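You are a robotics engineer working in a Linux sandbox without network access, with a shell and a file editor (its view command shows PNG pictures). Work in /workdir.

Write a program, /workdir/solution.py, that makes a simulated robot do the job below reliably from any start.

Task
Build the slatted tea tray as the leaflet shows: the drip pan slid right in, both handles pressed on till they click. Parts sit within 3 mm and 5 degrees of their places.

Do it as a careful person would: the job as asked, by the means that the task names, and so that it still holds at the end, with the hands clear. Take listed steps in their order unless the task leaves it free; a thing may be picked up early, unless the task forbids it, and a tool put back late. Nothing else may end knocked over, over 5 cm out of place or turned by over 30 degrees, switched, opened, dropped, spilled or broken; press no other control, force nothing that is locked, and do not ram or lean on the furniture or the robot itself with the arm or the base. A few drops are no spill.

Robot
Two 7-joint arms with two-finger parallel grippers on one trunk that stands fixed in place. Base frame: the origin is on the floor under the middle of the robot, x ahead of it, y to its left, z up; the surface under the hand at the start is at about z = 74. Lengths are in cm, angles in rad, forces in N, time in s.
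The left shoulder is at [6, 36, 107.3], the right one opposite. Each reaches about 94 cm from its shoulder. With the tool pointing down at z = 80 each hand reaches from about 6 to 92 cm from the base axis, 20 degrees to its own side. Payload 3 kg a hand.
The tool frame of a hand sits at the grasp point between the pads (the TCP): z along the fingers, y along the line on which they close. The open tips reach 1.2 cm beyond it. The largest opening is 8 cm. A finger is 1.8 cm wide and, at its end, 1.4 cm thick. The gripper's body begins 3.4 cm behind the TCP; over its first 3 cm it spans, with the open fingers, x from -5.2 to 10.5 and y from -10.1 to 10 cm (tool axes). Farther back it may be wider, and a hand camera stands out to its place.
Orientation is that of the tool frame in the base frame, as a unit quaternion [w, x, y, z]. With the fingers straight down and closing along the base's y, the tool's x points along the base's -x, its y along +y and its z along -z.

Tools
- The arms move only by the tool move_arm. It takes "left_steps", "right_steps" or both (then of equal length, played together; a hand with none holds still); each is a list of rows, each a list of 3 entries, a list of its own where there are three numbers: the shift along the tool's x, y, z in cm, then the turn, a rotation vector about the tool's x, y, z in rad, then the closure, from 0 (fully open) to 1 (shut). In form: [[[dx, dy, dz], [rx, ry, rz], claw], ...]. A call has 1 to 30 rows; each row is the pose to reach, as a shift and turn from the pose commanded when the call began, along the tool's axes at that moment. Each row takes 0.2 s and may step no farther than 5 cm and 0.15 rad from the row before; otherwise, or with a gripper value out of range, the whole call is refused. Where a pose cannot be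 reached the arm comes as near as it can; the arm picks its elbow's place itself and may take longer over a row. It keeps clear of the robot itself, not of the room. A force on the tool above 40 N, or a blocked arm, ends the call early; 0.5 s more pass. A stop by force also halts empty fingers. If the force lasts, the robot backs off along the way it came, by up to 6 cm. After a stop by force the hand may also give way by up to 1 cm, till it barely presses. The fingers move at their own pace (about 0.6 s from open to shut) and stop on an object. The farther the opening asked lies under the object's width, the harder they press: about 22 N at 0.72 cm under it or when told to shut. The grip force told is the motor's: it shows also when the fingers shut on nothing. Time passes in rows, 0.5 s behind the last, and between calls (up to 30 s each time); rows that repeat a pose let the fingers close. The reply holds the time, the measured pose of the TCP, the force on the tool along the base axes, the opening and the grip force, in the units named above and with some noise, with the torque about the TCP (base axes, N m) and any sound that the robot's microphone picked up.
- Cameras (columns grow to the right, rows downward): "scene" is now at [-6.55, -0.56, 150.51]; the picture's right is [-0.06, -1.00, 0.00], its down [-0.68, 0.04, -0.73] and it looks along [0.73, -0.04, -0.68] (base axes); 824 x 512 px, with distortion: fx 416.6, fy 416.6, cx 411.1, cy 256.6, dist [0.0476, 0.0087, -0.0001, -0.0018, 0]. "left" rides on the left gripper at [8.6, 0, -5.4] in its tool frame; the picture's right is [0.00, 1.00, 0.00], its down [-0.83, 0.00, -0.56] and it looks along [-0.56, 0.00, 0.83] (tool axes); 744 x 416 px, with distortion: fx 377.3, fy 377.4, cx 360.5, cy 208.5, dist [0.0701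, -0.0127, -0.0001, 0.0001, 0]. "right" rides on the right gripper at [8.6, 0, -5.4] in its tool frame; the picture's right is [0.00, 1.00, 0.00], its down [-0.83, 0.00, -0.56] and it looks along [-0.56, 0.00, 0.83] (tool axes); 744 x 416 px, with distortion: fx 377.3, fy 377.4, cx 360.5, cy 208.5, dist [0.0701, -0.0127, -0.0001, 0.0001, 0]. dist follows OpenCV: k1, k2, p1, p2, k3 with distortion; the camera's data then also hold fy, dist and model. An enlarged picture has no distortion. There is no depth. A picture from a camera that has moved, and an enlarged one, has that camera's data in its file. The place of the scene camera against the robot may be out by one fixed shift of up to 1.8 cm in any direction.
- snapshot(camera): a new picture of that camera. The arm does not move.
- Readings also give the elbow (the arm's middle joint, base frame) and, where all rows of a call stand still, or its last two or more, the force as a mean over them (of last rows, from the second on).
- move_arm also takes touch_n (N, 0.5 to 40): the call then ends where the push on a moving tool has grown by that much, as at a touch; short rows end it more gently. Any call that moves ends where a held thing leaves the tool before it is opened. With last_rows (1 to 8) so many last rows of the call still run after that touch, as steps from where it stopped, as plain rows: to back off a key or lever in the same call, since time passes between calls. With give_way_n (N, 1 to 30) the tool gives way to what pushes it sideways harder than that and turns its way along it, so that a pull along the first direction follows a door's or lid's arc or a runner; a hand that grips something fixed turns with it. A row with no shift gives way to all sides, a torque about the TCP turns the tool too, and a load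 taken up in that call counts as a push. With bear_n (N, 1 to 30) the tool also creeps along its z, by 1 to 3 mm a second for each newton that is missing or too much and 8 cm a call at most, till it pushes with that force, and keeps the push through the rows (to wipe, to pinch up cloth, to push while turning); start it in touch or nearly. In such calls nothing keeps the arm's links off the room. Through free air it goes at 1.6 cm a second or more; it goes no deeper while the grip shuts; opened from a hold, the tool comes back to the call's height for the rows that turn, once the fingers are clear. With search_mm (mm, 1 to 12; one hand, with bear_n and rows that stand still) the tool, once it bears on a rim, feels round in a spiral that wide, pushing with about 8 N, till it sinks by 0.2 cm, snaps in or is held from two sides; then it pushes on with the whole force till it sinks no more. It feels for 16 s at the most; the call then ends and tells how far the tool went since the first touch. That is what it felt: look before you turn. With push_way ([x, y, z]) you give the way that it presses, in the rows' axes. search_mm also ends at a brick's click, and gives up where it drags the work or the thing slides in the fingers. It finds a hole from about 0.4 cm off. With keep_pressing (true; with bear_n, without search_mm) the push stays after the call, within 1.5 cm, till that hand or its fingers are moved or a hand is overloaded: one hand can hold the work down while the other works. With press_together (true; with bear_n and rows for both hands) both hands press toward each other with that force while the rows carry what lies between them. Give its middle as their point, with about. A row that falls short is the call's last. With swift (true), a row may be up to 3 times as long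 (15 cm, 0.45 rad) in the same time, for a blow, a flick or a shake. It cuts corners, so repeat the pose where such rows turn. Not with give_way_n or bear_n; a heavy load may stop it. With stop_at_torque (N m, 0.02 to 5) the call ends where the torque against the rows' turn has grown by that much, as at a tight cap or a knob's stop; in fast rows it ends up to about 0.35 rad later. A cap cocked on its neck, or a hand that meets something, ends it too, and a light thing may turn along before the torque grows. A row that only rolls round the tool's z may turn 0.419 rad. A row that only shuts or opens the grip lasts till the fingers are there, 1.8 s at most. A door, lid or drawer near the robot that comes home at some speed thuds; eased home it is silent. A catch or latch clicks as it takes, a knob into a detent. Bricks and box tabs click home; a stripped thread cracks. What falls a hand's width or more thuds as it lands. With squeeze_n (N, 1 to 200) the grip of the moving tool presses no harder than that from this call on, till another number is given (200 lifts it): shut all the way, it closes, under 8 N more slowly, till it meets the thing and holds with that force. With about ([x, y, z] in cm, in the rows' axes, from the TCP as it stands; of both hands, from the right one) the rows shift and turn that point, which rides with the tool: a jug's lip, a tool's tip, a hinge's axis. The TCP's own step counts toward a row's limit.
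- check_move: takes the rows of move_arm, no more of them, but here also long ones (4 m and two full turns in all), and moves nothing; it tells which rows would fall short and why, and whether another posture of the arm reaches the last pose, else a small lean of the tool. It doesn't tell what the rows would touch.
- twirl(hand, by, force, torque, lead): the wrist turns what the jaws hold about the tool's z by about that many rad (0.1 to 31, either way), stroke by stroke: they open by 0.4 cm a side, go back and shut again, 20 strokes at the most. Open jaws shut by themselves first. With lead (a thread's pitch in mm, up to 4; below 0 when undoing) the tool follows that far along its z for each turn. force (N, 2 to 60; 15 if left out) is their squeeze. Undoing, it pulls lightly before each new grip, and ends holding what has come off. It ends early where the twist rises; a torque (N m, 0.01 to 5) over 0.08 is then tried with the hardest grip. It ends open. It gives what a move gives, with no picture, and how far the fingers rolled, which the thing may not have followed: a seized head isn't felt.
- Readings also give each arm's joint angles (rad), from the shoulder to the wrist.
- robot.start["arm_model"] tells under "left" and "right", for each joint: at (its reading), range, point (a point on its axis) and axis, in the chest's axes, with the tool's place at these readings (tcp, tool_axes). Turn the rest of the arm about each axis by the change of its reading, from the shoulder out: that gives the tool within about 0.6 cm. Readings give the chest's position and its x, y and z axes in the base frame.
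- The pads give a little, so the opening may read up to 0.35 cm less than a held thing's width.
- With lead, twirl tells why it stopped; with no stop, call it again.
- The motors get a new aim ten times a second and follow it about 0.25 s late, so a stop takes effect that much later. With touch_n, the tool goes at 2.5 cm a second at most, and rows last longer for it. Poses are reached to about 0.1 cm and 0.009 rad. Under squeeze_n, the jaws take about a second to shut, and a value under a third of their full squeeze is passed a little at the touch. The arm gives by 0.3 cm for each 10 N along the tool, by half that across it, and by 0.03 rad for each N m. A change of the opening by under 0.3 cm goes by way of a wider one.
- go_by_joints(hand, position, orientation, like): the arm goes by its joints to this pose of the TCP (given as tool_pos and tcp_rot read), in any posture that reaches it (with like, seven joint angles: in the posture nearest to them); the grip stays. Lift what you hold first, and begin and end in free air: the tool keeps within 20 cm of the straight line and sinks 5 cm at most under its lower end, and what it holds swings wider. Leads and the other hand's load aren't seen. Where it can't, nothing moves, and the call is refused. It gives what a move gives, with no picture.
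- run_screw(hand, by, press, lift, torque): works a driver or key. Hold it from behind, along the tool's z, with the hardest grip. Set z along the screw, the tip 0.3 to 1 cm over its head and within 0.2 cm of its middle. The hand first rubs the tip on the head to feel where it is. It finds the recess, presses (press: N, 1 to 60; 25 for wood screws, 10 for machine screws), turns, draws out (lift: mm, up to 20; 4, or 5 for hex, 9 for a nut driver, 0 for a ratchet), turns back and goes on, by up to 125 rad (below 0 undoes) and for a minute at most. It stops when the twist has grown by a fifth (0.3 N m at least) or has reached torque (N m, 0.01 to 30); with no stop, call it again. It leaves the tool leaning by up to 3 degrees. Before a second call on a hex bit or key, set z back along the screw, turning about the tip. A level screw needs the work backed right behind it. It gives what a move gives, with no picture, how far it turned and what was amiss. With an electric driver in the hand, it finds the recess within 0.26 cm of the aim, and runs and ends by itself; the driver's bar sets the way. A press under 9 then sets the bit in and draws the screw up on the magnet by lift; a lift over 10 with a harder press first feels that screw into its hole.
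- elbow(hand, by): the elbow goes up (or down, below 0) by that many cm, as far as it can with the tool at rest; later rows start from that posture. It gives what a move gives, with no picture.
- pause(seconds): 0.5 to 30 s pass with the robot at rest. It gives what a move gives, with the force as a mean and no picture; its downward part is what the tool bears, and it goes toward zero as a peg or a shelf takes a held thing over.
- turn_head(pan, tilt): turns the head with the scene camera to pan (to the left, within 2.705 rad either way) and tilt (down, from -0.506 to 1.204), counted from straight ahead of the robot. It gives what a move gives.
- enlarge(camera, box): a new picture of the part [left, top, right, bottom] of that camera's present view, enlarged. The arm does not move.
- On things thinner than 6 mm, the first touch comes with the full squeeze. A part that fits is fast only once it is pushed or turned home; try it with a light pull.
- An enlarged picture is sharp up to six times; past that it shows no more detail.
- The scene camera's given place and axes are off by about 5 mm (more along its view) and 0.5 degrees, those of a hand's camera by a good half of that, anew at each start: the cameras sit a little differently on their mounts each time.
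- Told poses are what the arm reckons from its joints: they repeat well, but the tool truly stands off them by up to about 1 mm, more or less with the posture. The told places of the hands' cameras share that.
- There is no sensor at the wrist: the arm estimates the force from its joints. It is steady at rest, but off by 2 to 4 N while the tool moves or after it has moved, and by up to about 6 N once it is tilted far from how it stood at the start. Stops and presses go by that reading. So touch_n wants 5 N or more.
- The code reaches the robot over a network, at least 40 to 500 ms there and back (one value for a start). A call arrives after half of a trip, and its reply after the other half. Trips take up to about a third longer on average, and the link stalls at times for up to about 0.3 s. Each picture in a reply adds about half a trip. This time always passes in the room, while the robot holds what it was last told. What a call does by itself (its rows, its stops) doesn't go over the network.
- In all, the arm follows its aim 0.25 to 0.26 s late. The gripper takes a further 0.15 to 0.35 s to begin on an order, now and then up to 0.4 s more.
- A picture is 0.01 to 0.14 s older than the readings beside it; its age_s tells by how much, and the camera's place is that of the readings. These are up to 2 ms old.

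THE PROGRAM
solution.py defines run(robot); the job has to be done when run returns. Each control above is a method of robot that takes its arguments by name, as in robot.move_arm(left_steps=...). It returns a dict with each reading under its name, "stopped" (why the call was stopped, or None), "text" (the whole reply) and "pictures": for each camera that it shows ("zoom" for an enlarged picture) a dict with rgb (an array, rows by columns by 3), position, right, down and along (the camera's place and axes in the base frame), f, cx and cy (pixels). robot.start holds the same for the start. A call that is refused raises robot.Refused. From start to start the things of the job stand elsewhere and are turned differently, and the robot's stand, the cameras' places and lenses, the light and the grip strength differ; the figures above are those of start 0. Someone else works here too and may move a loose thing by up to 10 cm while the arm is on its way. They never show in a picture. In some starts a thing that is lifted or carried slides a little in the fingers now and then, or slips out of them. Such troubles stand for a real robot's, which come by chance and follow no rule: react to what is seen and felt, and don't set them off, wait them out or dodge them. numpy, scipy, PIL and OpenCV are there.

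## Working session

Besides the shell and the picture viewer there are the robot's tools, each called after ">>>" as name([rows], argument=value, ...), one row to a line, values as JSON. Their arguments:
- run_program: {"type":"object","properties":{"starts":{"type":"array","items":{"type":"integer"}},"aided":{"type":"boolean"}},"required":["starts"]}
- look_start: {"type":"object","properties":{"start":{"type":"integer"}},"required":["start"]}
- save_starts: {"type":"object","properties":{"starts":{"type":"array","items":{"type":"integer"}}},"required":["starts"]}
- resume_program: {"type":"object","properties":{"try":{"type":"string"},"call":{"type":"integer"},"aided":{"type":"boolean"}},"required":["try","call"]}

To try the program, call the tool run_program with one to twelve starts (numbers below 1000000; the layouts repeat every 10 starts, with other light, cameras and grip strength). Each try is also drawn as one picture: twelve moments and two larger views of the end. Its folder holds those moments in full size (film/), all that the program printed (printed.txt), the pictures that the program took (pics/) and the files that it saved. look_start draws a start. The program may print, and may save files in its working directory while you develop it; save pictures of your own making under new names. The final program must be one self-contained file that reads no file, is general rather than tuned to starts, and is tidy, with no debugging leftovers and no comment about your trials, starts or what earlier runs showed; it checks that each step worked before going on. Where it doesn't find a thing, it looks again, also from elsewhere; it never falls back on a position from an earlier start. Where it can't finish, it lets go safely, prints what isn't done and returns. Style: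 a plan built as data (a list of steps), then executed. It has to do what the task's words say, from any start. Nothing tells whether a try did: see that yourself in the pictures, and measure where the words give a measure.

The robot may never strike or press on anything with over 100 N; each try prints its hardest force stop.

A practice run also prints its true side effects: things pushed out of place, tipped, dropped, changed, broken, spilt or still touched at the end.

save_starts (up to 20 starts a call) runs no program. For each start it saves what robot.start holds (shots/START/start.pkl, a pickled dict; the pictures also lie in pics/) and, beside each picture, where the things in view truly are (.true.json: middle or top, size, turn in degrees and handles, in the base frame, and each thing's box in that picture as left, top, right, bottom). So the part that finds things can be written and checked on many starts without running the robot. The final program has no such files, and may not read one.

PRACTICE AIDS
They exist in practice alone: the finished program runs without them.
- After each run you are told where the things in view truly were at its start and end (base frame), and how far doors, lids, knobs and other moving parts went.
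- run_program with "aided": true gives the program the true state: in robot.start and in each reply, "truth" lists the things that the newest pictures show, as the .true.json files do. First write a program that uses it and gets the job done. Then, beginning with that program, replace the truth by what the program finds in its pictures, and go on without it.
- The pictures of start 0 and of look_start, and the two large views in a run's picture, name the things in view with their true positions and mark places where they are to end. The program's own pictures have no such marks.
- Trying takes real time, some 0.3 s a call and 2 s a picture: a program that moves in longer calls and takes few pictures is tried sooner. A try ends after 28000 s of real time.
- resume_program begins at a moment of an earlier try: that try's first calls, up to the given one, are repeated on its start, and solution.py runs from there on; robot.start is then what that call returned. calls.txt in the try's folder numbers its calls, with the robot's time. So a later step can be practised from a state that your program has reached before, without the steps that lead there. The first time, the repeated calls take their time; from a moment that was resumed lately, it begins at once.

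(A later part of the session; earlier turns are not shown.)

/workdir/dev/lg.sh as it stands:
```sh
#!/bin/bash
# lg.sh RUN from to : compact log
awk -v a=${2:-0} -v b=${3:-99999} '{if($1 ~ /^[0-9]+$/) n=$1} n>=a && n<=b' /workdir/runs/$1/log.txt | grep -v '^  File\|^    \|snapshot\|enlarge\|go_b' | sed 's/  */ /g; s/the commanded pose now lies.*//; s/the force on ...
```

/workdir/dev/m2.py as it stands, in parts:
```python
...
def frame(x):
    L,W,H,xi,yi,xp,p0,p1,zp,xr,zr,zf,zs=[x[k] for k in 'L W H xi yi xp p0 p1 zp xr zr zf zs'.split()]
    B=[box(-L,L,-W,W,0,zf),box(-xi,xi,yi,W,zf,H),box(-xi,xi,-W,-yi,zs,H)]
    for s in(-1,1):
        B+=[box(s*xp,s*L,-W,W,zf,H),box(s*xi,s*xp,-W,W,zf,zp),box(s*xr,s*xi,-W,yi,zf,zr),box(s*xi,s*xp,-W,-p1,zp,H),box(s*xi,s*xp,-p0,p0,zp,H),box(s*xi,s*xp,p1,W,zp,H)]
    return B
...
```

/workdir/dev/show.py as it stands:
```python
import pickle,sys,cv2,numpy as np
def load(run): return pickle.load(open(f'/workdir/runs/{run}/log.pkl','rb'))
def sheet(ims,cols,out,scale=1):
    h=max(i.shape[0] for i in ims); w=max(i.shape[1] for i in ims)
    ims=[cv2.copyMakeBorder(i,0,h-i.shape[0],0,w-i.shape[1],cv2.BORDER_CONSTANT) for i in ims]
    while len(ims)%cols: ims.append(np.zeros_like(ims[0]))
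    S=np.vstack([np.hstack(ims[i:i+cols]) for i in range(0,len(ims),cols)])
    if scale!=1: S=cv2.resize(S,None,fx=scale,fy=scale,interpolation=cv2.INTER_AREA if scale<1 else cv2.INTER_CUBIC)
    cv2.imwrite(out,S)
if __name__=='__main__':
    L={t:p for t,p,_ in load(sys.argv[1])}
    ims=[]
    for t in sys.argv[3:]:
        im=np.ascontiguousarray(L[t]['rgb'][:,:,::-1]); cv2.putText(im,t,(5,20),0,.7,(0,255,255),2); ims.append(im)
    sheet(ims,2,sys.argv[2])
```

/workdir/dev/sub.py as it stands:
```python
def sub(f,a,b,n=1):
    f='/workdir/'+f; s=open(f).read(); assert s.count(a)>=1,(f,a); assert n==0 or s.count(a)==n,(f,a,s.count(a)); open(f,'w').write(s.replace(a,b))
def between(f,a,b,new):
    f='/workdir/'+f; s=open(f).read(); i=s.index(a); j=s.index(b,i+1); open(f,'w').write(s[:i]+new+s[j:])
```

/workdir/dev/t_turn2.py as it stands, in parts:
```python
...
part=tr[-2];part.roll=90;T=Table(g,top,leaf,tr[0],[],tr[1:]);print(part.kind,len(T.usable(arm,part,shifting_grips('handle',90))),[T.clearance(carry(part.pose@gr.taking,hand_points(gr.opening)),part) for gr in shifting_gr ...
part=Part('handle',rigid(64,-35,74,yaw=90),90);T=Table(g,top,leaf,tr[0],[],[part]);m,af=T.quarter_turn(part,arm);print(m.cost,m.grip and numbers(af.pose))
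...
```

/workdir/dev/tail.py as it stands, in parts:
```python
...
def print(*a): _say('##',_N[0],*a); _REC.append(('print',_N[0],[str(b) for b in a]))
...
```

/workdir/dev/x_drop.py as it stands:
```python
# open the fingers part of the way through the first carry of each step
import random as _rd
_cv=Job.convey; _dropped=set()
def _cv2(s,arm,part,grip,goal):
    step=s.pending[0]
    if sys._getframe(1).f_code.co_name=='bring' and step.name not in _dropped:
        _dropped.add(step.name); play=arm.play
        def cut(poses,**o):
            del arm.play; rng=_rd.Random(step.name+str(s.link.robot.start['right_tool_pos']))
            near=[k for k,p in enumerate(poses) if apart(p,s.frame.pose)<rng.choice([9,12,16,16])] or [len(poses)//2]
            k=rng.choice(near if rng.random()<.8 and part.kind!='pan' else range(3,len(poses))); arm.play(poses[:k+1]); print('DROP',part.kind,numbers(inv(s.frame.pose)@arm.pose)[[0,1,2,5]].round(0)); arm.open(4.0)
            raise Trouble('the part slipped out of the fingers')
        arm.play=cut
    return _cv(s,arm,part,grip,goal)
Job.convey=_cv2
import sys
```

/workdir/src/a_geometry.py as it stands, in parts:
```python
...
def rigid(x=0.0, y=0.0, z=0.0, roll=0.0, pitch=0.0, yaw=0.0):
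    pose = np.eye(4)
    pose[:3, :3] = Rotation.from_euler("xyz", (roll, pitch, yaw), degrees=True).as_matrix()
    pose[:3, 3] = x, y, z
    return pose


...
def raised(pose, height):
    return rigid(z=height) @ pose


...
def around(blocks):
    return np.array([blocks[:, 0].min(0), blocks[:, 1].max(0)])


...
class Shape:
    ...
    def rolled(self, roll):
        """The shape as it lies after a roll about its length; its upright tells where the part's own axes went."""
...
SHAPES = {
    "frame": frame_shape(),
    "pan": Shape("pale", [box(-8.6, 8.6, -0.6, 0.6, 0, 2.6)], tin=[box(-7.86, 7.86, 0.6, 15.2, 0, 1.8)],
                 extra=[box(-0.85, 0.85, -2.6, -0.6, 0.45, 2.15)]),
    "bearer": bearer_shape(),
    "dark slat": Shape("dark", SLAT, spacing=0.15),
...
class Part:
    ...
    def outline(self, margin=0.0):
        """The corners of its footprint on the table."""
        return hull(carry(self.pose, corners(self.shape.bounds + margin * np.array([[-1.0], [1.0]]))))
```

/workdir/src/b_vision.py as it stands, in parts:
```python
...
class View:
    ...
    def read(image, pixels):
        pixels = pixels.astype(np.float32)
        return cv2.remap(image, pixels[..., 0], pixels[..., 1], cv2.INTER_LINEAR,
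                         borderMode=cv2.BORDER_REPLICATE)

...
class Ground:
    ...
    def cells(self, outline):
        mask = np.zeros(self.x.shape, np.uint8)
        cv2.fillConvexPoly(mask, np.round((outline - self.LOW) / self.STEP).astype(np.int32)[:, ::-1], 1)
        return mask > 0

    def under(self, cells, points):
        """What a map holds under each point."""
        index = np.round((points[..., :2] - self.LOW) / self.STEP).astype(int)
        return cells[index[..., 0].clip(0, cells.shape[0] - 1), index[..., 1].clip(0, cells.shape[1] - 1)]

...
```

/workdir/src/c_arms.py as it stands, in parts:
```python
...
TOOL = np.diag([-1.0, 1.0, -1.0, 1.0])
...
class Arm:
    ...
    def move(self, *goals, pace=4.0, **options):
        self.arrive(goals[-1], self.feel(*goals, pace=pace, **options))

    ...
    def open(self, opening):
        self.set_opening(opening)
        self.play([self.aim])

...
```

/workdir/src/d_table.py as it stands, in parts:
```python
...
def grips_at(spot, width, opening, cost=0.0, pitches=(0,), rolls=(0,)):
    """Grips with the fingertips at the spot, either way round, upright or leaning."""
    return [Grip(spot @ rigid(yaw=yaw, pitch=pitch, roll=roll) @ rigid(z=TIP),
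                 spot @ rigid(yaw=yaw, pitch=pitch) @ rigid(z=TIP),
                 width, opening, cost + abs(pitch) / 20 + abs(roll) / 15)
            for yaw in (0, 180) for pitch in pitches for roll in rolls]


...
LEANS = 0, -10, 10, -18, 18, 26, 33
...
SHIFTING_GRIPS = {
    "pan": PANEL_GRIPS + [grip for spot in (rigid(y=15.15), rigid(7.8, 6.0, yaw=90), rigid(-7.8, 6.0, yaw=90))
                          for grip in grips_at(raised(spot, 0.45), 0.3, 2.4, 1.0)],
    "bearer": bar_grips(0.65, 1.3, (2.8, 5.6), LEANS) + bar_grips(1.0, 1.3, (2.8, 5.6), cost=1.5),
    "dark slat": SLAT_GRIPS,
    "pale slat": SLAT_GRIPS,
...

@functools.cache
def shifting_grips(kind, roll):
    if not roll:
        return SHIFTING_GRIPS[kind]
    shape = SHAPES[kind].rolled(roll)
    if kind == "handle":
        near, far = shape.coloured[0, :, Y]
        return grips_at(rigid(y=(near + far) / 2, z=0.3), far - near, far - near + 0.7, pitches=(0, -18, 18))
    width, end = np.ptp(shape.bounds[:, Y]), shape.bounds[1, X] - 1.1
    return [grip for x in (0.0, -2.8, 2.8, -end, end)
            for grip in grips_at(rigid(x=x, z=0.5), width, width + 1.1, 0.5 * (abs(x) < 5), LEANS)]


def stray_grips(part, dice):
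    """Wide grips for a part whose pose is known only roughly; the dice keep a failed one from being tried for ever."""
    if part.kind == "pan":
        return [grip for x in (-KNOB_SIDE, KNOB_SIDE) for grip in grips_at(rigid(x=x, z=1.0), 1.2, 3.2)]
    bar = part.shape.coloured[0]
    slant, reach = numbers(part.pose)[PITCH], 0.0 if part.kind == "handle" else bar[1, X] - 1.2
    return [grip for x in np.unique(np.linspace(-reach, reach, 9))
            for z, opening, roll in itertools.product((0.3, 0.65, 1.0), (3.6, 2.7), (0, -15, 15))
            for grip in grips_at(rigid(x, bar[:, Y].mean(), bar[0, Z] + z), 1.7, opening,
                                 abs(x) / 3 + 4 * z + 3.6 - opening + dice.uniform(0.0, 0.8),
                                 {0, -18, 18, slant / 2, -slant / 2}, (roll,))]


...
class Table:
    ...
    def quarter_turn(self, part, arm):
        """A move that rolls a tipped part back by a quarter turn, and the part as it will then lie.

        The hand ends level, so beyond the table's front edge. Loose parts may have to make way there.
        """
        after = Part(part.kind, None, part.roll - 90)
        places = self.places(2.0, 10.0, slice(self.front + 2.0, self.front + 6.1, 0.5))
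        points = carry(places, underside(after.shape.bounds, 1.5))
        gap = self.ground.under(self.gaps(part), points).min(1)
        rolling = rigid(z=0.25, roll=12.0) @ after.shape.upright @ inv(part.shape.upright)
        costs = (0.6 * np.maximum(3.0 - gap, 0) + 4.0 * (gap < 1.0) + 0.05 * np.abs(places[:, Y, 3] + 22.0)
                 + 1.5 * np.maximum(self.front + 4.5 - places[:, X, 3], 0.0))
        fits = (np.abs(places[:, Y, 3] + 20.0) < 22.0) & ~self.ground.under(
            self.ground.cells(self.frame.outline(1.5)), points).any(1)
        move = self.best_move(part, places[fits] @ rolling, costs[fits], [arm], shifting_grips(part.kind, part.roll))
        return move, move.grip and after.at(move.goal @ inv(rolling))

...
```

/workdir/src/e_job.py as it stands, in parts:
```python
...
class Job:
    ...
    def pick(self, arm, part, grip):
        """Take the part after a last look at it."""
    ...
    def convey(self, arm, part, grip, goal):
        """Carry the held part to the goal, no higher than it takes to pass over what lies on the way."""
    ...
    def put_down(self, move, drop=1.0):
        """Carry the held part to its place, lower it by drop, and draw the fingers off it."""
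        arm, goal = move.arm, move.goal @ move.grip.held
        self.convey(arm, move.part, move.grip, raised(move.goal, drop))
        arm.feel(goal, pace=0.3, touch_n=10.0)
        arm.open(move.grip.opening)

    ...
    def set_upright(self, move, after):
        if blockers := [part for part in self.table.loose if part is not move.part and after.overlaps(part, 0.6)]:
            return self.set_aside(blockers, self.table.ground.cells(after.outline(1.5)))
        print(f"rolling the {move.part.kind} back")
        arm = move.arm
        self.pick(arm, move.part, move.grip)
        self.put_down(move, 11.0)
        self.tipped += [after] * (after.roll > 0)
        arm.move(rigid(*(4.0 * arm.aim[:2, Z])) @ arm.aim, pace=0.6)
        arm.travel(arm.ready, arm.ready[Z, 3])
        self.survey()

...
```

View /workdir/runs/023_start3/film.png

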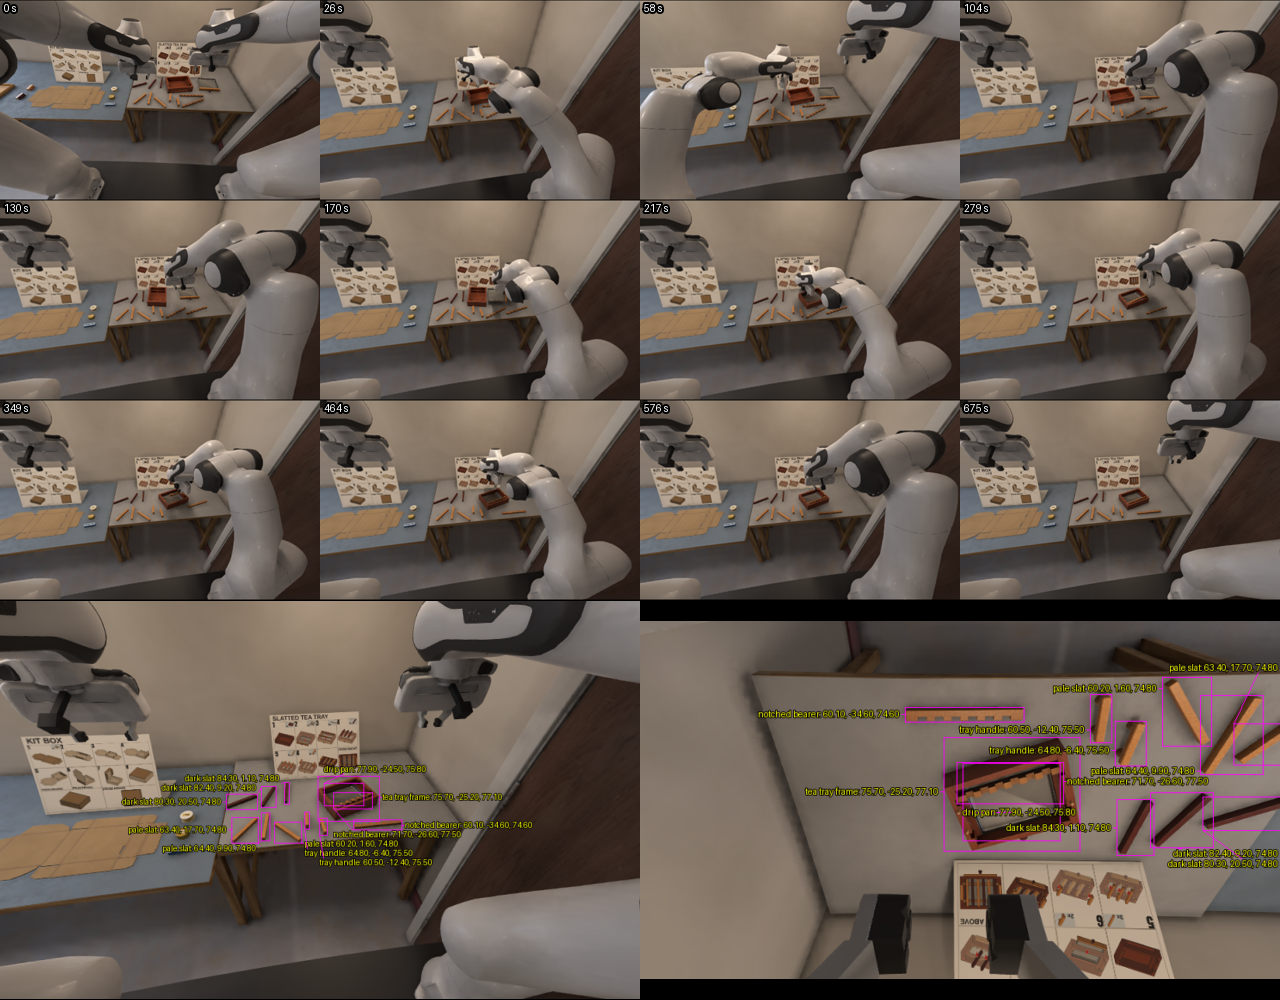

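```bash
cd /workdir && cat > dev/kin.py <<'E'
import sys,glob,pickle; sys.path.insert(0,'dev')
for f in sorted(glob.glob('/workdir/src/*.py')): exec(open(f).read())
np.set_printoptions(precision=2,suppress=True,linewidth=220)
st=pickle.load(open('/workdir/shots/3/start.pkl','rb'))
class K:
    def __init__(s,side):
        m=st['arm_model'][side];s.at,s.rng,s.p,s.a=(np.array(m[k]) for k in('at','range','point','axis'));s.p=s.p+st['chest position']
        s.T=rigid(*(np.array(m['tcp'])+st['chest position']));s.T[:3,:3]=np.array(m['tool_axes']).T;s.T=s.T@TOOL
    def fk(s,q):
        M=np.eye(4);P=[];A=[]
        for p,a,d in zip(s.p,s.a,q-s.at):
            P.append(M[:3,:3]@p+M[:3,3]);A.append(M[:3,:3]@a)
            R=np.eye(4);R[:3,:3]=cv2.Rodrigues(a/np.linalg.norm(a)*d)[0];R[:3,3]=p-R[:3,:3]@p;M=M@R
        return M@s.T,np.array(P),np.array(A)
    def ik(s,G,q,n=60,center=0.):
        q=np.array(q,float)
        for i in range(n):
            T,P,A=s.fk(q);e=np.r_[(G-T)[:3,3]/30,cv2.Rodrigues(G[:3,:3]@T[:3,:3].T)[0].ravel()]
            if np.abs(e).max()<1e-3: break
            J=np.r_[np.cross(A,T[:3,3]-P).T/30,A.T];d=J.T@np.linalg.solve(J@J.T+1e-3*np.eye(6),e)
            q=np.clip(q+d*min(1,.4/np.abs(d).max()),*s.rng.T)
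        return q,np.abs(e).max()<2e-3,P
    def margin(s,q): return np.minimum(q-s.rng[:,0],s.rng[:,1]-q)
if __name__=='__main__':
  rng=np.random.default_rng(0)
  for side in('right','left'):
    k=K(side)
    for y in((-25,-10,5,18) if side=='right' else (-25,-10,5,18)):
      for roll,yaw in((-78,35),(78,-35),(-78,90),(78,-90),(-78,145),(78,-145)):
        G=rigid(51.5,y,75.3,roll,0,yaw);S=[]
        for _ in range(60):
            q,ok,P=k.ik(G,rng.uniform(*k.rng.T)*.7+.3*k.rng.mean(1))
            if ok and q[1]>0 and abs(q[0])<2: S.append((k.margin(q).min(),q,P[3]))
        if not S: print(side,y,roll,yaw,'none');continue
        b=max(S,key=lambda s:s[0]);up=max(S,key=lambda s:s[2][2])
        print(side,y,roll,yaw,len(S),'best %.2f'%b[0],b[1],b[2].round(),'| high %.2f'%up[0],up[1],up[2].round())
E
python3 dev/kin.py
```

```text
right -25 -78 35 23 best 0.78 [ 1.35  0.94 -0.67  2.25 -1.12  0.89  1.29] [ 17.  -8. 121.] | high 0.68 [ 0.68  0.76 -0.04  2.22 -1.49  1.34  1.4 ] [ 28. -19. 125.]
right -25 78 -35 28 best 0.64 [-1.05  1.02  0.8   2.39  1.77  0.72 -1.77] [ 26. -59. 119.] | high 0.59 [-0.1   0.69 -0.02  2.45  2.07  1.36 -1.56] [ 32. -39. 127.]
right -25 -78 90 13 best 0.23 [ 0.9   0.72 -0.37  2.58 -2.6   1.34  1.85] [ 25. -17. 126.] | high 0.10 [ 0.37  0.66  0.02  2.61 -2.76  1.48  1.61] [ 30. -26. 127.]
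right -25 78 -90 20 best 0.39 [ 1.33  0.91 -0.66  2.54 -2.47  1.14 -1.05] [ 18.  -9. 121.] | high 0.16 [ 0.55  0.66 -0.11  2.6  -2.7   1.44 -1.45] [ 29. -23. 127.]
right -25 -78 145 21 best 0.62 [-0.67  0.79  0.48  2.42  1.91  1.04  1.46] [ 30. -50. 124.] | high 0.49 [-0.1   0.69 -0.01  2.44  2.07  1.36  1.58] [ 32. -39. 127.]
right -25 78 -145 20 best 0.82 [ 0.44  0.77  0.19  2.22 -1.59  1.49 -1.74] [ 30. -23. 124.] | high 0.82 [ 0.57  0.76  0.07  2.22 -1.53  1.41 -1.74] [ 29. -21. 125.]
right -10 -78 35 20 best 0.84 [ 0.9   0.89 -0.02  1.89 -1.23  1.46  1.22] [ 25. -13. 121.] | high 0.84 [ 0.9   0.89 -0.02  1.89 -1.23  1.46  1.22] [ 25. -13. 121.]
right -10 78 -35 30 best 0.64 [-0.67  1.06  0.8   2.31  2.22  0.8  -2.02] [ 34. -50. 118.] | high 0.37 [ 0.35  0.7  -0.03  2.41  2.5   1.34 -1.53] [ 31. -27. 126.]
right -10 -78 90 19 best 0.51 [ 0.83  0.71 -0.06  2.37 -2.35  1.29  1.55] [ 24. -17. 126.] | high 0.51 [ 0.83  0.71 -0.06  2.37 -2.35  1.29  1.55] [ 25. -17. 126.]
right -10 78 -90 26 best 0.68 [ 1.47  0.88 -0.61  2.32 -2.18  0.95 -1.34] [ 14.  -8. 122.] | high 0.47 [ 0.68  0.7   0.06  2.38 -2.4   1.35 -1.64] [ 26. -19. 126.]
right -10 -78 145 10 best 0.64 [-0.67  1.06  0.8   2.31  2.22  0.8   1.12] [ 34. -50. 118.] | high 0.25 [ 0.72  0.74 -0.33  2.43  2.61  1.47  1.77] [ 28. -20. 125.]
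right -10 78 -145 26 best 0.84 [ 0.93  0.89 -0.05  1.89 -1.21  1.44 -1.93] [ 24. -12. 121.] | high 0.84 [ 0.93  0.89 -0.05  1.89 -1.21  1.44 -1.93] [ 24. -12. 121.]
right 5 -78 35 18 best 0.58 [ 1.11  1.15 -0.09  1.36 -1.02  1.61  0.98] [ 21.  -7. 113.] | high 0.58 [ 1.11  1.15 -0.09  1.36 -1.02  1.61  0.98] [ 21.  -7. 113.]
right 5 78 -35 10 best 0.30 [-0.28  1.13  0.8   2.11  2.56  0.85 -2.13] [ 37. -39. 116.] | high 0.06 [ 0.62  0.77  0.03  2.18  2.8   1.17 -1.53] [ 29. -20. 124.]
right 5 -78 90 15 best 0.74 [ 1.01  0.83 -0.05  2.03 -2.09  1.18  1.34] [ 22. -12. 123.] | high 0.73 [ 0.92  0.83  0.05  2.04 -2.13  1.24  1.31] [ 23. -13. 123.]
right 5 78 -90 15 best 0.78 [ 1.02  0.83 -0.06  2.03 -2.08  1.18 -1.8 ] [ 21. -12. 123.] | high 0.75 [ 0.95  0.83  0.01  2.04 -2.11  1.22 -1.82] [ 23. -12. 123.]
right 5 -78 145 5 best 0.30 [-0.28  1.13  0.8   2.11  2.56  0.84  1.01] [ 37. -39. 116.] | high 0.04 [ 0.69  0.77 -0.04  2.18  2.82  1.19  1.66] [ 28. -18. 124.]
right 5 78 -145 20 best 0.58 [ 1.1   1.15 -0.07  1.35 -1.04  1.62 -2.16] [ 21.  -8. 113.] | high 0.58 [ 1.1   1.15 -0.07  1.35 -1.04  1.62 -2.16] [ 21.  -8. 113.]
right 18 -78 35 none
right 18 78 -35 7 best 0.15 [-0.14  1.45  0.99  1.77  2.72  0.69 -2.45] [ 39. -34. 107.] | high 0.03 [ 0.23  1.07  0.61  1.82  2.83  0.86 -1.98] [ 35. -24. 116.]
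right 18 -78 90 11 best 0.72 [ 1.11  1.01 -0.04  1.63 -1.89  1.13  1.1 ] [ 20.  -8. 117.] | high 0.72 [ 1.11  1.01 -0.04  1.63 -1.89  1.13  1.1 ] [ 20.  -8. 117.]
right 18 78 -90 17 best 0.72 [ 1.05  1.01  0.04  1.64 -1.94  1.18 -2.05] [ 21.  -9. 117.] | high 0.72 [ 1.05  1.01  0.04  1.64 -1.94  1.18 -2.05] [ 21.  -9. 117.]
right 18 -78 145 4 best 0.16 [-0.2   1.56  1.06  1.76  2.7   0.65  0.58] [ 38. -35. 104.] | high 0.10 [0.01 1.26 0.83 1.8  2.76 0.78 0.92] [ 38. -30. 112.]
right 18 78 -145 none
left -25 -78 35 7 best 0.08 [ 0.02  1.57  1.06  1.54  2.78  0.63 -2.54] [ 37.  28. 103.] | high 0.01 [ 0.21  1.31  0.8   1.57  2.86  0.72 -2.22] [ 36.  24. 110.]
left -25 78 -35 none
left -25 -78 90 11 best 0.57 [ 1.16  1.16 -0.05  1.34 -1.77  1.11 -2.2 ] [ 19.   7. 112.] | high 0.57 [ 1.16  1.16 -0.05  1.34 -1.77  1.11 -2.2 ] [ 19.   7. 112.]
left -25 78 -90 17 best 0.56 [ 1.24  1.17 -0.16  1.34 -1.69  1.05  0.95] [ 18.   6. 112.] | high 0.56 [ 1.24  1.17 -0.16  1.34 -1.69  1.05  0.95] [ 18.   6. 112.]
left -25 -78 145 none
left -25 78 -145 4 best 0.08 [0.02 1.56 1.05 1.54 2.78 0.63 0.61] [ 37.  28. 103.] | high 0.02 [0.17 1.35 0.85 1.56 2.84 0.71 0.87] [ 37.  24. 109.]
left -10 -78 35 11 best 0.22 [-0.19  1.2   0.84  2.    2.64  0.81 -2.2 ] [ 38.  36. 114.] | high 0.06 [ 0.39  0.85  0.31  2.05  2.8   1.04 -1.71] [ 32.  23. 122.]
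left -10 78 -35 23 best 0.43 [ 1.08  1.3   0.03  1.06 -1.1   1.75  0.89] [ 21.   7. 108.] | high 0.43 [ 1.08  1.3   0.03  1.06 -1.1   1.75  0.89] [ 21.   7. 108.]
left -10 -78 90 10 best 0.81 [ 1.26  0.92 -0.26  1.88 -1.91  1.03 -1.84] [ 17.   8. 120.] | high 0.81 [ 1.26  0.92 -0.26  1.88 -1.91  1.03 -1.84] [ 17.   8. 120.]
left -10 78 -90 18 best 0.82 [ 1.05  0.89 -0.04  1.89 -2.01  1.16  1.25] [ 21.  10. 121.] | high 0.79 [ 0.93  0.89  0.08  1.9  -2.07  1.23  1.22] [ 23.  12. 121.]
left -10 -78 145 15 best 0.42 [ 1.21  1.31 -0.19  1.07 -0.91  1.66 -2.3 ] [ 19.   6. 108.] | high 0.42 [ 1.21  1.31 -0.19  1.07 -0.91  1.66 -2.3 ] [ 19.   6. 108.]
left -10 78 -145 5 best 0.26 [-0.37  1.43  0.99  1.96  2.6   0.68  0.69] [ 38.  41. 107.] | high 0.01 [0.59 0.82 0.13 2.06 2.86 1.08 1.55] [ 29.  19. 123.]
left 5 -78 35 31 best 0.53 [-0.63  1.18  0.87  2.24  2.33  0.74 -2.16] [ 35.  49. 114.] | high 0.22 [ 0.55  0.71 -0.09  2.36  2.64  1.33 -1.48] [ 29.  23. 126.]
left 5 78 -35 18 best 0.77 [ 0.91  0.96  0.04  1.74 -1.21  1.54  1.16] [ 25.  12. 119.] | high 0.77 [ 0.91  0.96  0.04  1.74 -1.21  1.54  1.16] [ 25.  12. 119.]
left 5 -78 90 27 best 0.75 [ 1.61  0.97 -0.7   2.21 -2.04  0.81 -1.39] [ 10.   6. 120.] | high 0.56 [ 0.75  0.74  0.08  2.28 -2.31  1.32 -1.7 ] [ 26.  17. 125.]
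left 5 78 -90 17 best 0.59 [ 0.88  0.74 -0.04  2.27 -2.26  1.26  1.48] [ 24.  15. 125.] | high 0.59 [ 0.88  0.74 -0.04  2.27 -2.26  1.26  1.48] [ 24.  15. 125.]
left 5 -78 145 18 best 0.77 [ 0.94  0.96  0.    1.74 -1.18  1.52 -1.99] [ 24.  11. 119.] | high 0.77 [ 0.94  0.96  0.    1.74 -1.18  1.52 -1.99] [ 24.  11. 119.]
left 5 78 -145 11 best 0.47 [-0.38  0.95  0.68  2.28  2.39  0.94  1.2 ] [ 35.  42. 120.] | high 0.17 [ 0.72  0.73 -0.24  2.36  2.69  1.37  1.74] [ 28.  20. 125.]
left 18 -78 35 27 best 0.66 [-0.8   0.97  0.74  2.38  2.02  0.83 -1.87] [ 31.  53. 120.] | high 0.59 [ 0.09  0.69 -0.01  2.45  2.27  1.36 -1.56] [ 32.  34. 127.]
left 18 78 -35 23 best 0.83 [ 1.25  0.89 -0.47  2.11 -1.09  1.1   1.23] [ 19.  10. 121.] | high 0.76 [ 0.8   0.81 -0.03  2.09 -1.35  1.39  1.32] [ 26.  16. 123.]
left 18 -78 90 27 best 0.56 [ 1.56  0.99 -0.74  2.44 -2.3   0.93 -1.08] [ 12.   6. 120.] | high 0.33 [ 0.68  0.67 -0.07  2.51 -2.53  1.37 -1.51] [ 27.  20. 127.]
left 18 78 -90 20 best 0.37 [ 0.86  0.69 -0.21  2.5  -2.48  1.31  1.7 ] [ 25.  17. 126.] | high 0.22 [ 0.31  0.69  0.22  2.53 -2.64  1.48  1.48] [ 30.  26. 127.]
left 18 -78 145 18 best 0.92 [ 0.83  0.81 -0.07  2.09 -1.34  1.37 -1.83] [ 26.  15. 123.] | high 0.92 [ 0.83  0.81 -0.07  2.09 -1.34  1.37 -1.83] [ 26.  15. 123.]
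left 18 78 -145 17 best 0.65 [-0.72  0.92  0.68  2.39  2.04  0.89  1.31] [ 31.  51. 121.] | high 0.46 [ 0.21  0.69 -0.11  2.45  2.3   1.41  1.62] [ 32.  31. 126.]
```

```bash
cd /workdir && python3 - <<'E'
import sys; sys.path.insert(0,'dev')
from sub import *
D,J='src/d_table.py','src/e_job.py'
sub(D,'''        The hand ends level, so beyond the table's front edge. Loose parts may have to make way there.
''','''        The hand ends level, so beyond the table's front edge, and with its wrist on the inner side, which keeps the
        elbow in. Loose parts may have to make way there.
''')
sub(D,'''        places = self.places(2.0, 10.0, slice(self.front + 2.0, self.front + 6.1, 0.5))
''','''        places = self.places(2.0, 10.0, slice(self.front + 2.0, self.front + 6.1, 0.5))
        places = places[(np.abs(places[:, Y, 3] + 4.0) < 13.0) & (places[:, Y, Y] * arm.outer < 0.1)]
''')
sub(D,'''0.05 * np.abs(places[:, Y, 3] + 22.0)''','''0.05 * np.abs(places[:, Y, 3] + 4.0)''')
sub(D,'''        fits = (np.abs(places[:, Y, 3] + 20.0) < 22.0) & ~self.ground.under(
            self.ground.cells(self.frame.outline(1.5)), points).any(1)
''','''        fits = ~self.ground.under(self.ground.cells(self.frame.outline(1.5)), points).any(1)
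''')
sub(D,'''0.5 * (abs(x) < 5), LEANS)]''','''0.5 * (x != -end), LEANS)]''')
sub(J,'''        self.pick(arm, move.part, move.grip)
        self.put_down(move, 11.0)
''','''        self.pick(arm, move.part, move.grip)
        self.convey(arm, move.part, move.grip, raised(after.pose, 11.0))
        self.put_down(move, 11.0)
''')
E
python3 dev/t_turn2.py;python3 dev/t_turn.py 3 0 2>&1 | cut -c1-160 | grep -v none; dev/build.sh dev/x_drop.py
```

```text
0.0
2.4
handle 1 [np.float64(0.29999999999999716), np.float64(-0.49169250782664164), np.float64(-2.1320283957920196), np.float64(-0.29999999999999716), np.float64(-3.7698184659792418), np.float64(0.0064338553438005874)]
5.285147072961083 [56.  6. 74.  0.  0. 80.]
inf None
11 3.1
3 54.0 -66.0
  frame ('right', array([ 76.3, -14.3,  78.2,   0. ,   0. ,  16.3]), array([-1. , -0.1,  0. ]))
  pan ('right', array([ 79.5, -34.4,  75.7,   0. ,   0. ,  86.6]), array([-0.6,  0.8,  0. ]))
  bearer [ 60.6 -24.2 116. ] 1.0 [58.5 -4.  40. ] [] [-8.6  0.   0. ] [ 51.4  -8.9  75.3 -78.    0.   40. ] 0.1 hook [ 59.3 -26.4   0. ]
  bearer [ 68.9 -24.   91. ] 1.0 [58.5 -4.  40. ] [] [-8.6  0.   0. ] [ 51.4  -8.9  75.3 -78.    0.   40. ] 0.1 hook [ 68.9 -30.3   0. ]
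  pale slat [60.2  1.6 43. ] 2.8 [57. -2. 30.] [] [ -5.8 -10.    0. ] [ 51.5  -4.2  75.2 -78.2  -2.1  39.8] 0.1 hook [59.3  4.   0. ]
  pale slat [64.4  9.9 -6. ] 3.0 [57.5  8.  30. ] [] [ -6. -18.   0.] [ 51.9   5.7  75.2 -78.6  -3.7  47.6] 0.1 hook [64.2 12.5  0. ]
  pale slat [ 63.4  17.7 -37. ] 3.8 [57. -6. 40.] [] [ -5.8 -10.    0. ] [ 52.   -9.1  75.2 -78.2  -2.1  49.8] 0.0 hook [64.  17.1  0. ]
  handle [64.8 -6.4 -3. ] 5.3 [56.  4. 80.] [] [0. 0. 0.] [ 55.7   4.   76.8 -78.    0.   80. ] 0.0 hook [64.4 -3.8  0. ]
  handle [ 60.5 -12.4   7. ] 5.0 [ 56. -10.  80.] [] [0. 0. 0.] [ 55.7 -10.   76.8 -78.    0.   80. ] 0.0 hook [ 58.7 -11.5   0. ]
11 3.5
0 53.75 -65.25
  frame ('right', array([ 76.8, -11.2,  78.2,   0. ,   0. ,  19.3]), array([-0.9, -0.3,  0. ]))
  pan ('right', array([ 77.1, -37.5,  75.7,   0. ,   0. ,  -5.4]), array([-0.4,  0.9,  0. ]))
  bearer [ 61.2 -31.4 -93. ] 5.2 [56.2  8.  40. ] [] [ -8.8  10.  180. ] [  49.     3.    75.3   78.2    2.1 -130.2] 0.1 hook [ 61.1 -31.9   0. ]
  handle [ 58.1  -1.9 107. ] 3.8 [55.8 -4.  90. ] [] [0. 0. 0.] [ 55.5  -4.   76.8 -78.    0.   90. ] 0.0 hook [57.9 -1.5  0. ]
1891 solution.py
```

```bash
cd /workdir && python3 - <<'E'
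import sys; sys.path.insert(0,'dev')
from sub import *
D,J='src/d_table.py','src/e_job.py'
between(D,'@functools.cache\ndef shifting_grips','def stray_grips','''@functools.cache
def shifting_grips(kind, roll):
    """Grips for moving a part; of those for a tipped part, the first is the one for rolling it back."""
    if not roll:
        return SHIFTING_GRIPS[kind]
    (_, near, _), (end, far, _) = around(SHAPES[kind].rolled(roll).coloured[:1 if kind == "handle" else None])
    places, play = ((0.0,), 0.7) if kind == "handle" else ((1.1 - end, -2.8, 0.0, 2.8, end - 1.1), 1.1)
    grips = [grip for x in places for grip in grips_at(rigid(x, (near + far) / 2, 0.45), far - near, far - near + play,
                                                       0.5, LEANS)]
    grips[0].cost = 0.0
    return grips


''')
sub(D,'''slice(self.front + 2.0, self.front + 6.1, 0.5))''','''slice(self.front + (2.0 if part.kind == "handle" else 3.0), self.front + 6.1, 0.5))''')
E
python3 dev/t_turn2.py;python3 dev/t_turn.py 3 0 2>&1 | cut -c1-160 | grep -v none; dev/build.sh dev/x_drop.py
```

```text
0.0
2.9
handle 5 [np.float64(0.45000000000000284), np.float64(0.28503423121641447), np.float64(0.28503423121641447), np.float64(-0.34169250782663596), np.float64(-1.982028395792014), np.float64(-2.8950773503270426), np.float64(-3.724238369529189), np.float64(-0.14999999999999147), np.float64(-2.043190201646624), np.float64(0.28503423121641447), np.float64(-3.619818465979236), np.float64(0.15643385534380627), np.float64(-0.6950773503270398), np.float64(-1.5242383695291863)]
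5.285147072961083 [56.  6. 74.  0.  0. 80.]
inf None
11 3.5
3 54.0 -66.0
  frame ('right', array([ 76.3, -14.3,  78.2,   0. ,   0. ,  16.3]), array([-1. , -0.1,  0. ]))
  pan ('right', array([ 79.5, -34.4,  75.7,   0. ,   0. ,  86.6]), array([-0.6,  0.8,  0. ]))
  bearer [ 60.6 -24.2 116. ] 1.0 [58.5 -4.  40. ] [] [-8.6  0.   0. ] [ 51.4  -8.9  75.3 -78.    0.   40. ] 0.1 hook [ 59.3 -26.4   0. ]
  bearer [ 68.9 -24.   91. ] 1.0 [58.5 -4.  40. ] [] [-8.6  0.   0. ] [ 51.4  -8.9  75.3 -78.    0.   40. ] 0.0 hook [ 68.9 -30.3   0. ]
  pale slat [60.2  1.6 43. ] 3.4 [57. -2. 30.] [] [ -5.8 -10.    0. ] [ 51.6  -4.2  75.2 -78.2  -2.1  39.8] 0.1 hook [59.3  4.   0. ]
  pale slat [64.4  9.9 -6. ] 3.5 [57.5  8.  30. ] [] [ -6. -18.   0.] [ 52.    5.7  75.2 -78.6  -3.7  47.6] 0.1 hook [64.2 12.5  0. ]
  pale slat [ 63.4  17.7 -37. ] 4.7 [57. -6. 40.] [] [ -6. -18.   0.] [ 51.9  -9.3  75.2 -78.6  -3.7  57.6] 0.1 hook [64.  17.1  0. ]
  handle [64.8 -6.4 -3. ] 5.3 [56.  4. 80.] [] [0. 0. 0.] [ 55.6   4.1  76.8 -78.    0.   80. ] 0.1 hook [64.4 -3.8  0. ]
  handle [ 60.5 -12.4   7. ] 5.0 [ 56. -10.  80.] [] [0. 0. 0.] [ 55.6  -9.9  76.8 -78.    0.   80. ] 0.1 hook [ 58.7 -11.5   0. ]
11 3.5
0 53.75 -65.25
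  frame ('right', array([ 76.8, -11.2,  78.2,   0. ,   0. ,  19.3]), array([-0.9, -0.3,  0. ]))
  pan ('right', array([ 77.1, -37.5,  75.7,   0. ,   0. ,  -5.4]), array([-0.4,  0.9,  0. ]))
  bearer [ 61.2 -31.4 -93. ] 9.8 [56.8  2.  30. ] ['pale slat', 'handle'] [ -9.  18. 180.] [  48.6   -1.8   75.3   78.6    3.7 -132.4] 0.2 hook [ 61.1 -31.9   0
  handle [ 58.1  -1.9 107. ] 3.8 [55.8 -4.  90. ] [] [0. 0. 0.] [ 55.3  -4.   76.8 -78.    0.   90. ] 0.1 hook [57.9 -1.5  0. ]
  handle [66.4 -7.7 42. ] 5.6 [ 55.8 -12.   80. ] [] [ -0.4 -18.    0. ] [ 55.3 -12.3  76.8 -78.6  -3.7  97.6] 0.0 hook [66.5 -5.4  0. ]
1891 solution.py
```

>>> resume_program(try="022_start3", call=183)

```text
start 3: the program ran to its end; ended at 1703 s after 667 calls; force stops 0; side effects: none; picture: runs/024_start3/film.png
truly, at the start (base frame, cm): tea tray frame middle [81.0, -14.0, 77.1], turned -81.0 degrees; drip pan middle [82.8, -40.6, 75.3], turned -93.0 degrees; notched bearer middle [60.6, -24.2, 74.9], turned 116.0 degrees; notched bearer middle [68.9, -24.0, 74.9], turned 91.0 degrees; dark slat middle [84.3, 1.1, 74.8], turned -95.0 degrees; pale slat middle [60.2, 1.6, 74.8], turned -47.0 degrees; dark slat middle [82.4, 9.2, 74.8], turned 67.0 degrees; pale slat middle [64.4, 9.9, 74.8], turned -96.0 degrees; dark slat middle [80.3, 20.5, 74.8], turned -153.0 degrees; pale slat middle [63.4, 17.7, 74.8], turned -127.0 degrees; tray handle middle [64.8, -6.4, 75.5], turned -93.0 degrees; tray handle middle [60.5, -12.4, 75.5], turned -83.0 degrees; needle case middle [58.0, 40.5, 72.9], turned -85.0 degrees; wax tin middle [66.0, 41.5, 73.0], turned -90.0 degrees
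truly, at the end (base frame, cm): tea tray frame middle [75.8, -25.2, 77.1], turned 110.0 degrees; drip pan middle [78.0, -24.5, 75.8], turned 110.0 degrees; notched bearer middle [79.7, -23.7, 77.5], turned 110.0 degrees; notched bearer middle [71.8, -26.6, 77.5], turned 110.0 degrees; dark slat middle [74.3, -21.2, 78.5], turned -71.0 degrees; pale slat middle [77.3, -29.1, 78.5], turned -70.0 degrees; dark slat middle [76.3, -26.5, 78.5], turned 110.0 degrees; pale slat middle [75.3, -23.8, 78.5], turned -70.0 degrees; dark slat middle [78.2, -31.7, 78.5], turned -70.0 degrees; pale slat middle [73.5, -18.6, 78.6], turned -70.0 degrees; tray handle middle [64.8, -6.4, 75.5], turned -93.0 degrees; tray handle middle [60.5, -12.4, 75.5], turned -83.0 degrees
truly, parts that move: kit box inner wall turns from 90 (shut) to 0 (open) degrees: -0 at the start, -0 to -0 on the way, -0 at the end
43 front bearer: the bearer lies on another face than it seemed to
48 rolling the bearer back
83 DROP bearer [-3. -4. 12. -0.]
84 front bearer: the part slipped out of the fingers
100 taking up the stray bearer
152 DROP dark slat [   9.   -3.   10. -133.]
153 dark slat in notch 1: the part slipped out of the fingers
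169 taking up the stray dark slat
228 DROP dark slat [   6.   -2.   10. -106.]
229 dark slat in notch 3: the part slipped out of the fingers
245 taking up the stray dark slat
266 dark slat in notch 3: the dark slat lies on another face than it seemed to
283 rolling the dark slat back
353 DROP dark slat [  8.  -1.  10. -94.]
354 dark slat in notch 5: the part slipped out of the fingers
370 taking up the stray dark slat
394 dark slat in notch 5: the dark slat lies on another face than it seemed to
399 rolling the dark slat back
452 DROP pale slat [ 15.   3.   8. -77.]
453 pale slat in notch 2: the part slipped out of the fingers
495 DROP pale slat [  1.   0.  12. -90.]
496 pale slat in notch 4: the part slipped out of the fingers
510 DROP pale slat [  9.   0.  11. -84.]
511 pale slat in notch 6: the part slipped out of the fingers
527 taking up the stray pale slat
531 pale slat in notch 6: the fingers shut to 0.00 cm on what should be 1.7 cm wide
545 taking up the stray handle
545 drawing the handle nearer with the right hand
552 pale slat in notch 6: the stray handle could not be gripped where it lay
564 taking up the stray pale slat
568 pale slat in notch 6: the fingers shut to 0.00 cm on what should be 1.7 cm wide
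587 pale slat in notch 6: the right hand did not get there (stopped in row 9 (right hand): the force on the tool changed by as much as was asked; the commanded pose now lies on the row's line, as far along as the tool got)
610 pale slat in notch 6: the pale slat in notch 6 does not settle
628 pale slat in notch 6: the right hand did not get there (stopped in row 9 (right hand): the force on the tool changed by as much as was asked; the commanded pose now lies on the row's line, as far along as the tool got)
651 pale slat in notch 6: the pale slat in notch 6 does not settle
665 taking up the stray handle
665 pale slat in notch 6: the handle cannot be moved from where it lies
667 Not done: pale slat in notch 6, left handle, right handle
```

```bash
cd /workdir && dev/lg.sh 024_start3 505 667 210 | grep -v "^ fit" | grep "^##\|survey\|sides\|touch_n\|move 1 " | cut -c1-210
```

```text
 sides {'pale slat': 1.92, 90: 1.37}
508 r move 5 {'touch_n': 10.0} [ 63.47 17.79 76.51 -0.07 -0.14 143.17] w 2.57 F [-1.5, -0.5, -0.3] t 1385.6 
509 r move 1 [ 63.47 17.79 76.53 -0.07 -0.15 142.55] w 1.21 F [-1.5, 0.3, 0.8] t 1386.8 
## 510 DROP pale slat [ 9. 0. 11. -84.]
511 r move 1 [ 72.75 -16.99 84.68 0.03 0.11 25.54] w 4.02 F [-1.3, 0.8, -1.0] t 1392.9 
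## 511 pale slat in notch 6: the part slipped out of the fingers
512 r move 1 [ 72.75 -16.99 84.67 0.03 0.11 25.54] w 4.8 F [-1.4, 0.8, -0.9] t 1394.1 
 survey real 1283 cpu 131 frame [ 75.8 -25.26 109.76] handle[65,-6,177] handle[60,-12,6]
## 519 moving: pale slat in notch 6 [ 0.08 0.07 0.11 -0. 1. -0.39] 0.28
## 527 moving: stray [ 74.2 -19.8 78.74] (0, array([ 73.84, -19.27, 78.21, -0. , -5.56, 11.76])) 0.6864460903195043
## 527 taking up the stray pale slat
530 r move 5 {'touch_n': 10.0} [ 77.63 -18.49 80.8 -0.09 -5.29 11.84] w 3.55 F [-1.6, 1.6, -0.6] t 1427.9 
531 r move 1 [ 77.86 -18.57 81.48 -0.11 -5.52 11.84] w 0.0 F [-0.8, -2.8, 11.4] t 1429.3 
## 531 pale slat in notch 6: the fingers shut to 0.00 cm on what should be 1.7 cm wide
532 r move 1 [ 77.83 -18.61 81.43 -0.22 -5.51 11.73] w 0.82 F [-2.0, 0.1, 0.9] t 1431.2 
 survey real 1327 cpu 137 frame [ 75.81 -25.26 109.77] pale s90[59,-13,5] handle[65,-6,177]
## 545 moving: stray [ 74.2 -19.8 78.74] (180, array([ 75.78, -18.93, 78.18, 0. , 14.85, -166.79])) 0.6706095151806302
## 545 taking up the stray handle
## 545 drawing the handle nearer with the right hand
547 r move 14 {'touch_n': 6.0} [ 79.95 -18.85 81.41 0. 0. 13.55] w 0.0 F [-1.0, -0.1, -1.0] t 1467.3 stopped in row 14 (right hand): TOUCH; 
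548 r move 13 {'touch_n': 15.0} [ 72.7 -16.86 81.43 -0.01 -0.11 13.55] w 0.0 F [-0.8, 0.0, -0.3] t 1470.9 
 survey real 1378 cpu 143 frame [ 75.81 -25.26 109.76] handle[65,-6,177] handle[60,-12,7]
## 552 pale slat in notch 6: the stray handle could not be gripped where it lay
 survey real 1384 cpu 145 frame [ 75.8 -25.26 109.72] handle[65,-6,177] handle[60,-12,6]
## 556 moving: pale slat in notch 6 [-0.13 -0.03 -0.01 0. 0.35 1.05] 0.31
## 564 moving: stray [ 74.2 -19.8 78.74] (0, array([ 73.58, -19.75, 78.65, 0. , -1.54, -164.44])) 0.6330778999504529
## 564 taking up the stray pale slat
567 r move 5 {'touch_n': 10.0} [ 73.63 -19.8 80.98 0.06 -1.28 -164.6 ] w 3.63 F [-0.9, -0.6, 2.5] t 1504.6 
568 r move 1 [ 73.73 -19.78 81.05 -0.1 -1.61 -164.71] w 0.0 F [-0.5, -0.7, 3.8] t 1505.8 
## 568 pale slat in notch 6: the fingers shut to 0.00 cm on what should be 1.7 cm wide
569 r move 1 [ 73.72 -19.78 81.08 -0.08 -1.49 -164.71] w 0.82 F [-1.0, 0.4, -0.2] t 1507.4 
 survey real 1446 cpu 151 frame [ 75.8 -25.24 109.71] handle[65,-6,177] handle[60,-12,7]
## 577 moving: pale slat in notch 6 [ 0. -0.11 0.13 0. 0.41 -0.22] 0.51
## 585 moving: stray [ 73.6 -18.6 78.74] (0, array([ 73.51, -18.61, 77.95, 0. , -0.09, 20.57])) 0.5776691232251145
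587 r move 9 {'touch_n': 8.0} [ 73.5 -18.64 81. 0. 0. 19.81] w 3.24 F [-1.4, -1.0, 0.8] t 1547.3 stopped in row 9 (right hand): TOUCH; 
## 587 pale slat in notch 6: the right hand did not get there (stopped in row 9 (right hand): TOUCH; 
588 r move 1 [ 73.5 -18.64 81. 0. 0. 19.81] w 4.06 F [-0.8, -0.6, 0.6] t 1548.6 
 survey real 1500 cpu 155 frame [ 75.8 -25.25 109.77] handle[65,-6,177] handle[60,-12,6]
## 595 moving: pale slat in notch 6 [-0. -0.11 0.14 0. 0.19 0.06] 0.56
## 603 moving: stray [ 74.2 -18.6 78.14] (0, array([ 73.58, -18.62, 77.85, -0. , 1.1 , 18.64])) 0.5523410961120907
605 r move 9 {'touch_n': 8.0} [ 73.45 -18.63 81. -0.34 0.06 19.58] w 3.16 F [-3.4, -0.8, 5.8] t 1583.4 
606 r move 1 [ 73.48 -18.6 80.8 0.07 -0.25 19.58] w 0.0 F [-2.5, -1.4, 3.6] t 1584.6 
607 r move 1 [ 73.5 -18.55 80.75 0.07 -0.25 19.58] w 0.39 F [-2.9, 0.7, 4.2] t 1585.8 
## 610 moving: pale slat in notch 6 [-0.03 -0.05 0.08 -0. 0.51 0.01] 0.5
## 610 pale slat in notch 6: the pale slat in notch 6 does not settle
611 r move 1 [ 72.22 -26.12 91.5 0.14 0.21 14.01] w 8.0 F [-1.9, -0.1, 0.3] t 1589.6 
 survey real 1563 cpu 161 frame [ 75.8 -25.23 109.76] handle[65,-6,177] handle[60,-12,7]
## 618 moving: pale slat in notch 6 [-0.04 -0.04 0.08 0. 0.29 0.04] 0.53
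## 626 moving: stray [ 73.6 -18.6 78.74] (0, array([ 73.56, -18.68, 77.94, 0. , 0.63, 19.56])) 0.58514707787397
628 r move 9 {'touch_n': 8.0} [ 73.43 -18.55 81. 0.11 -0.02 19.81] w 3.24 F [-1.0, -0.2, 1.3] t 1623.5 stopped in row 9 (right hand): TOUCH; 
## 628 pale slat in notch 6: the right hand did not get there (stopped in row 9 (right hand): TOUCH; 
629 r move 1 [ 73.41 -18.65 81. 0.11 -0.02 19.81] w 4.02 F [-1.5, -0.5, 1.3] t 1624.7 
 survey real 1613 cpu 166 frame [ 75.81 -25.24 109.73] handle[65,-6,177] handle[60,-12,7]
## 636 moving: pale slat in notch 6 [-0.06 -0.05 0.08 0. 0.29 0.08] 0.49
## 644 moving: stray [ 73.6 -18.6 78.74] (0, array([ 73.59, -18.74, 77.95, 0. , -0.3 , 19.79])) 0.6020532847783632
646 r move 9 {'touch_n': 8.0} [ 73.43 -18.65 80.7 -0.13 -0.09 19.92] w 3.24 F [-0.8, 0.4, 0.4] t 1659.3 
647 r move 1 [ 73.46 -18.64 80.79 -0.13 -0.09 19.92] w 0.0 F [-1.0, -0.4, 3.1] t 1660.7 
648 r move 1 [ 73.44 -18.67 80.71 -0.13 -0.09 19.92] w 0.43 F [-1.3, -0.7, 2.1] t 1662.3 
## 651 moving: pale slat in notch 6 [ 0.01 -0.07 0.12 0. 0.53 -0.05] 0.42
## 651 pale slat in notch 6: the pale slat in notch 6 does not settle
652 r move 1 [ 72.19 -26.19 91.55 0.21 -0.14 13.89] w 8.0 F [-1.1, 1.0, 0.2] t 1666.1 
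 survey real 1675 cpu 173 frame [ 75.76 -25.12 109.65] pale s90[59,-13,6] handle[65,-6,177]
## 665 moving: stray [ 73.6 -18.6 78.74] (0, array([ 73.15, -18.78, 76.4 , 0. , -2.39, -158.66])) 0.6401972101951897
## 665 taking up the stray handle
## 665 pale slat in notch 6: the handle cannot be moved from where it lies
## 667 Not done: pale slat in notch 6, left handle, right handle
```

```bash
cd /workdir && python3 dev/ov.py 024_start3 521r,525r,560r,564r,620r,624r 0.45 2
```

```text
(no output)
```

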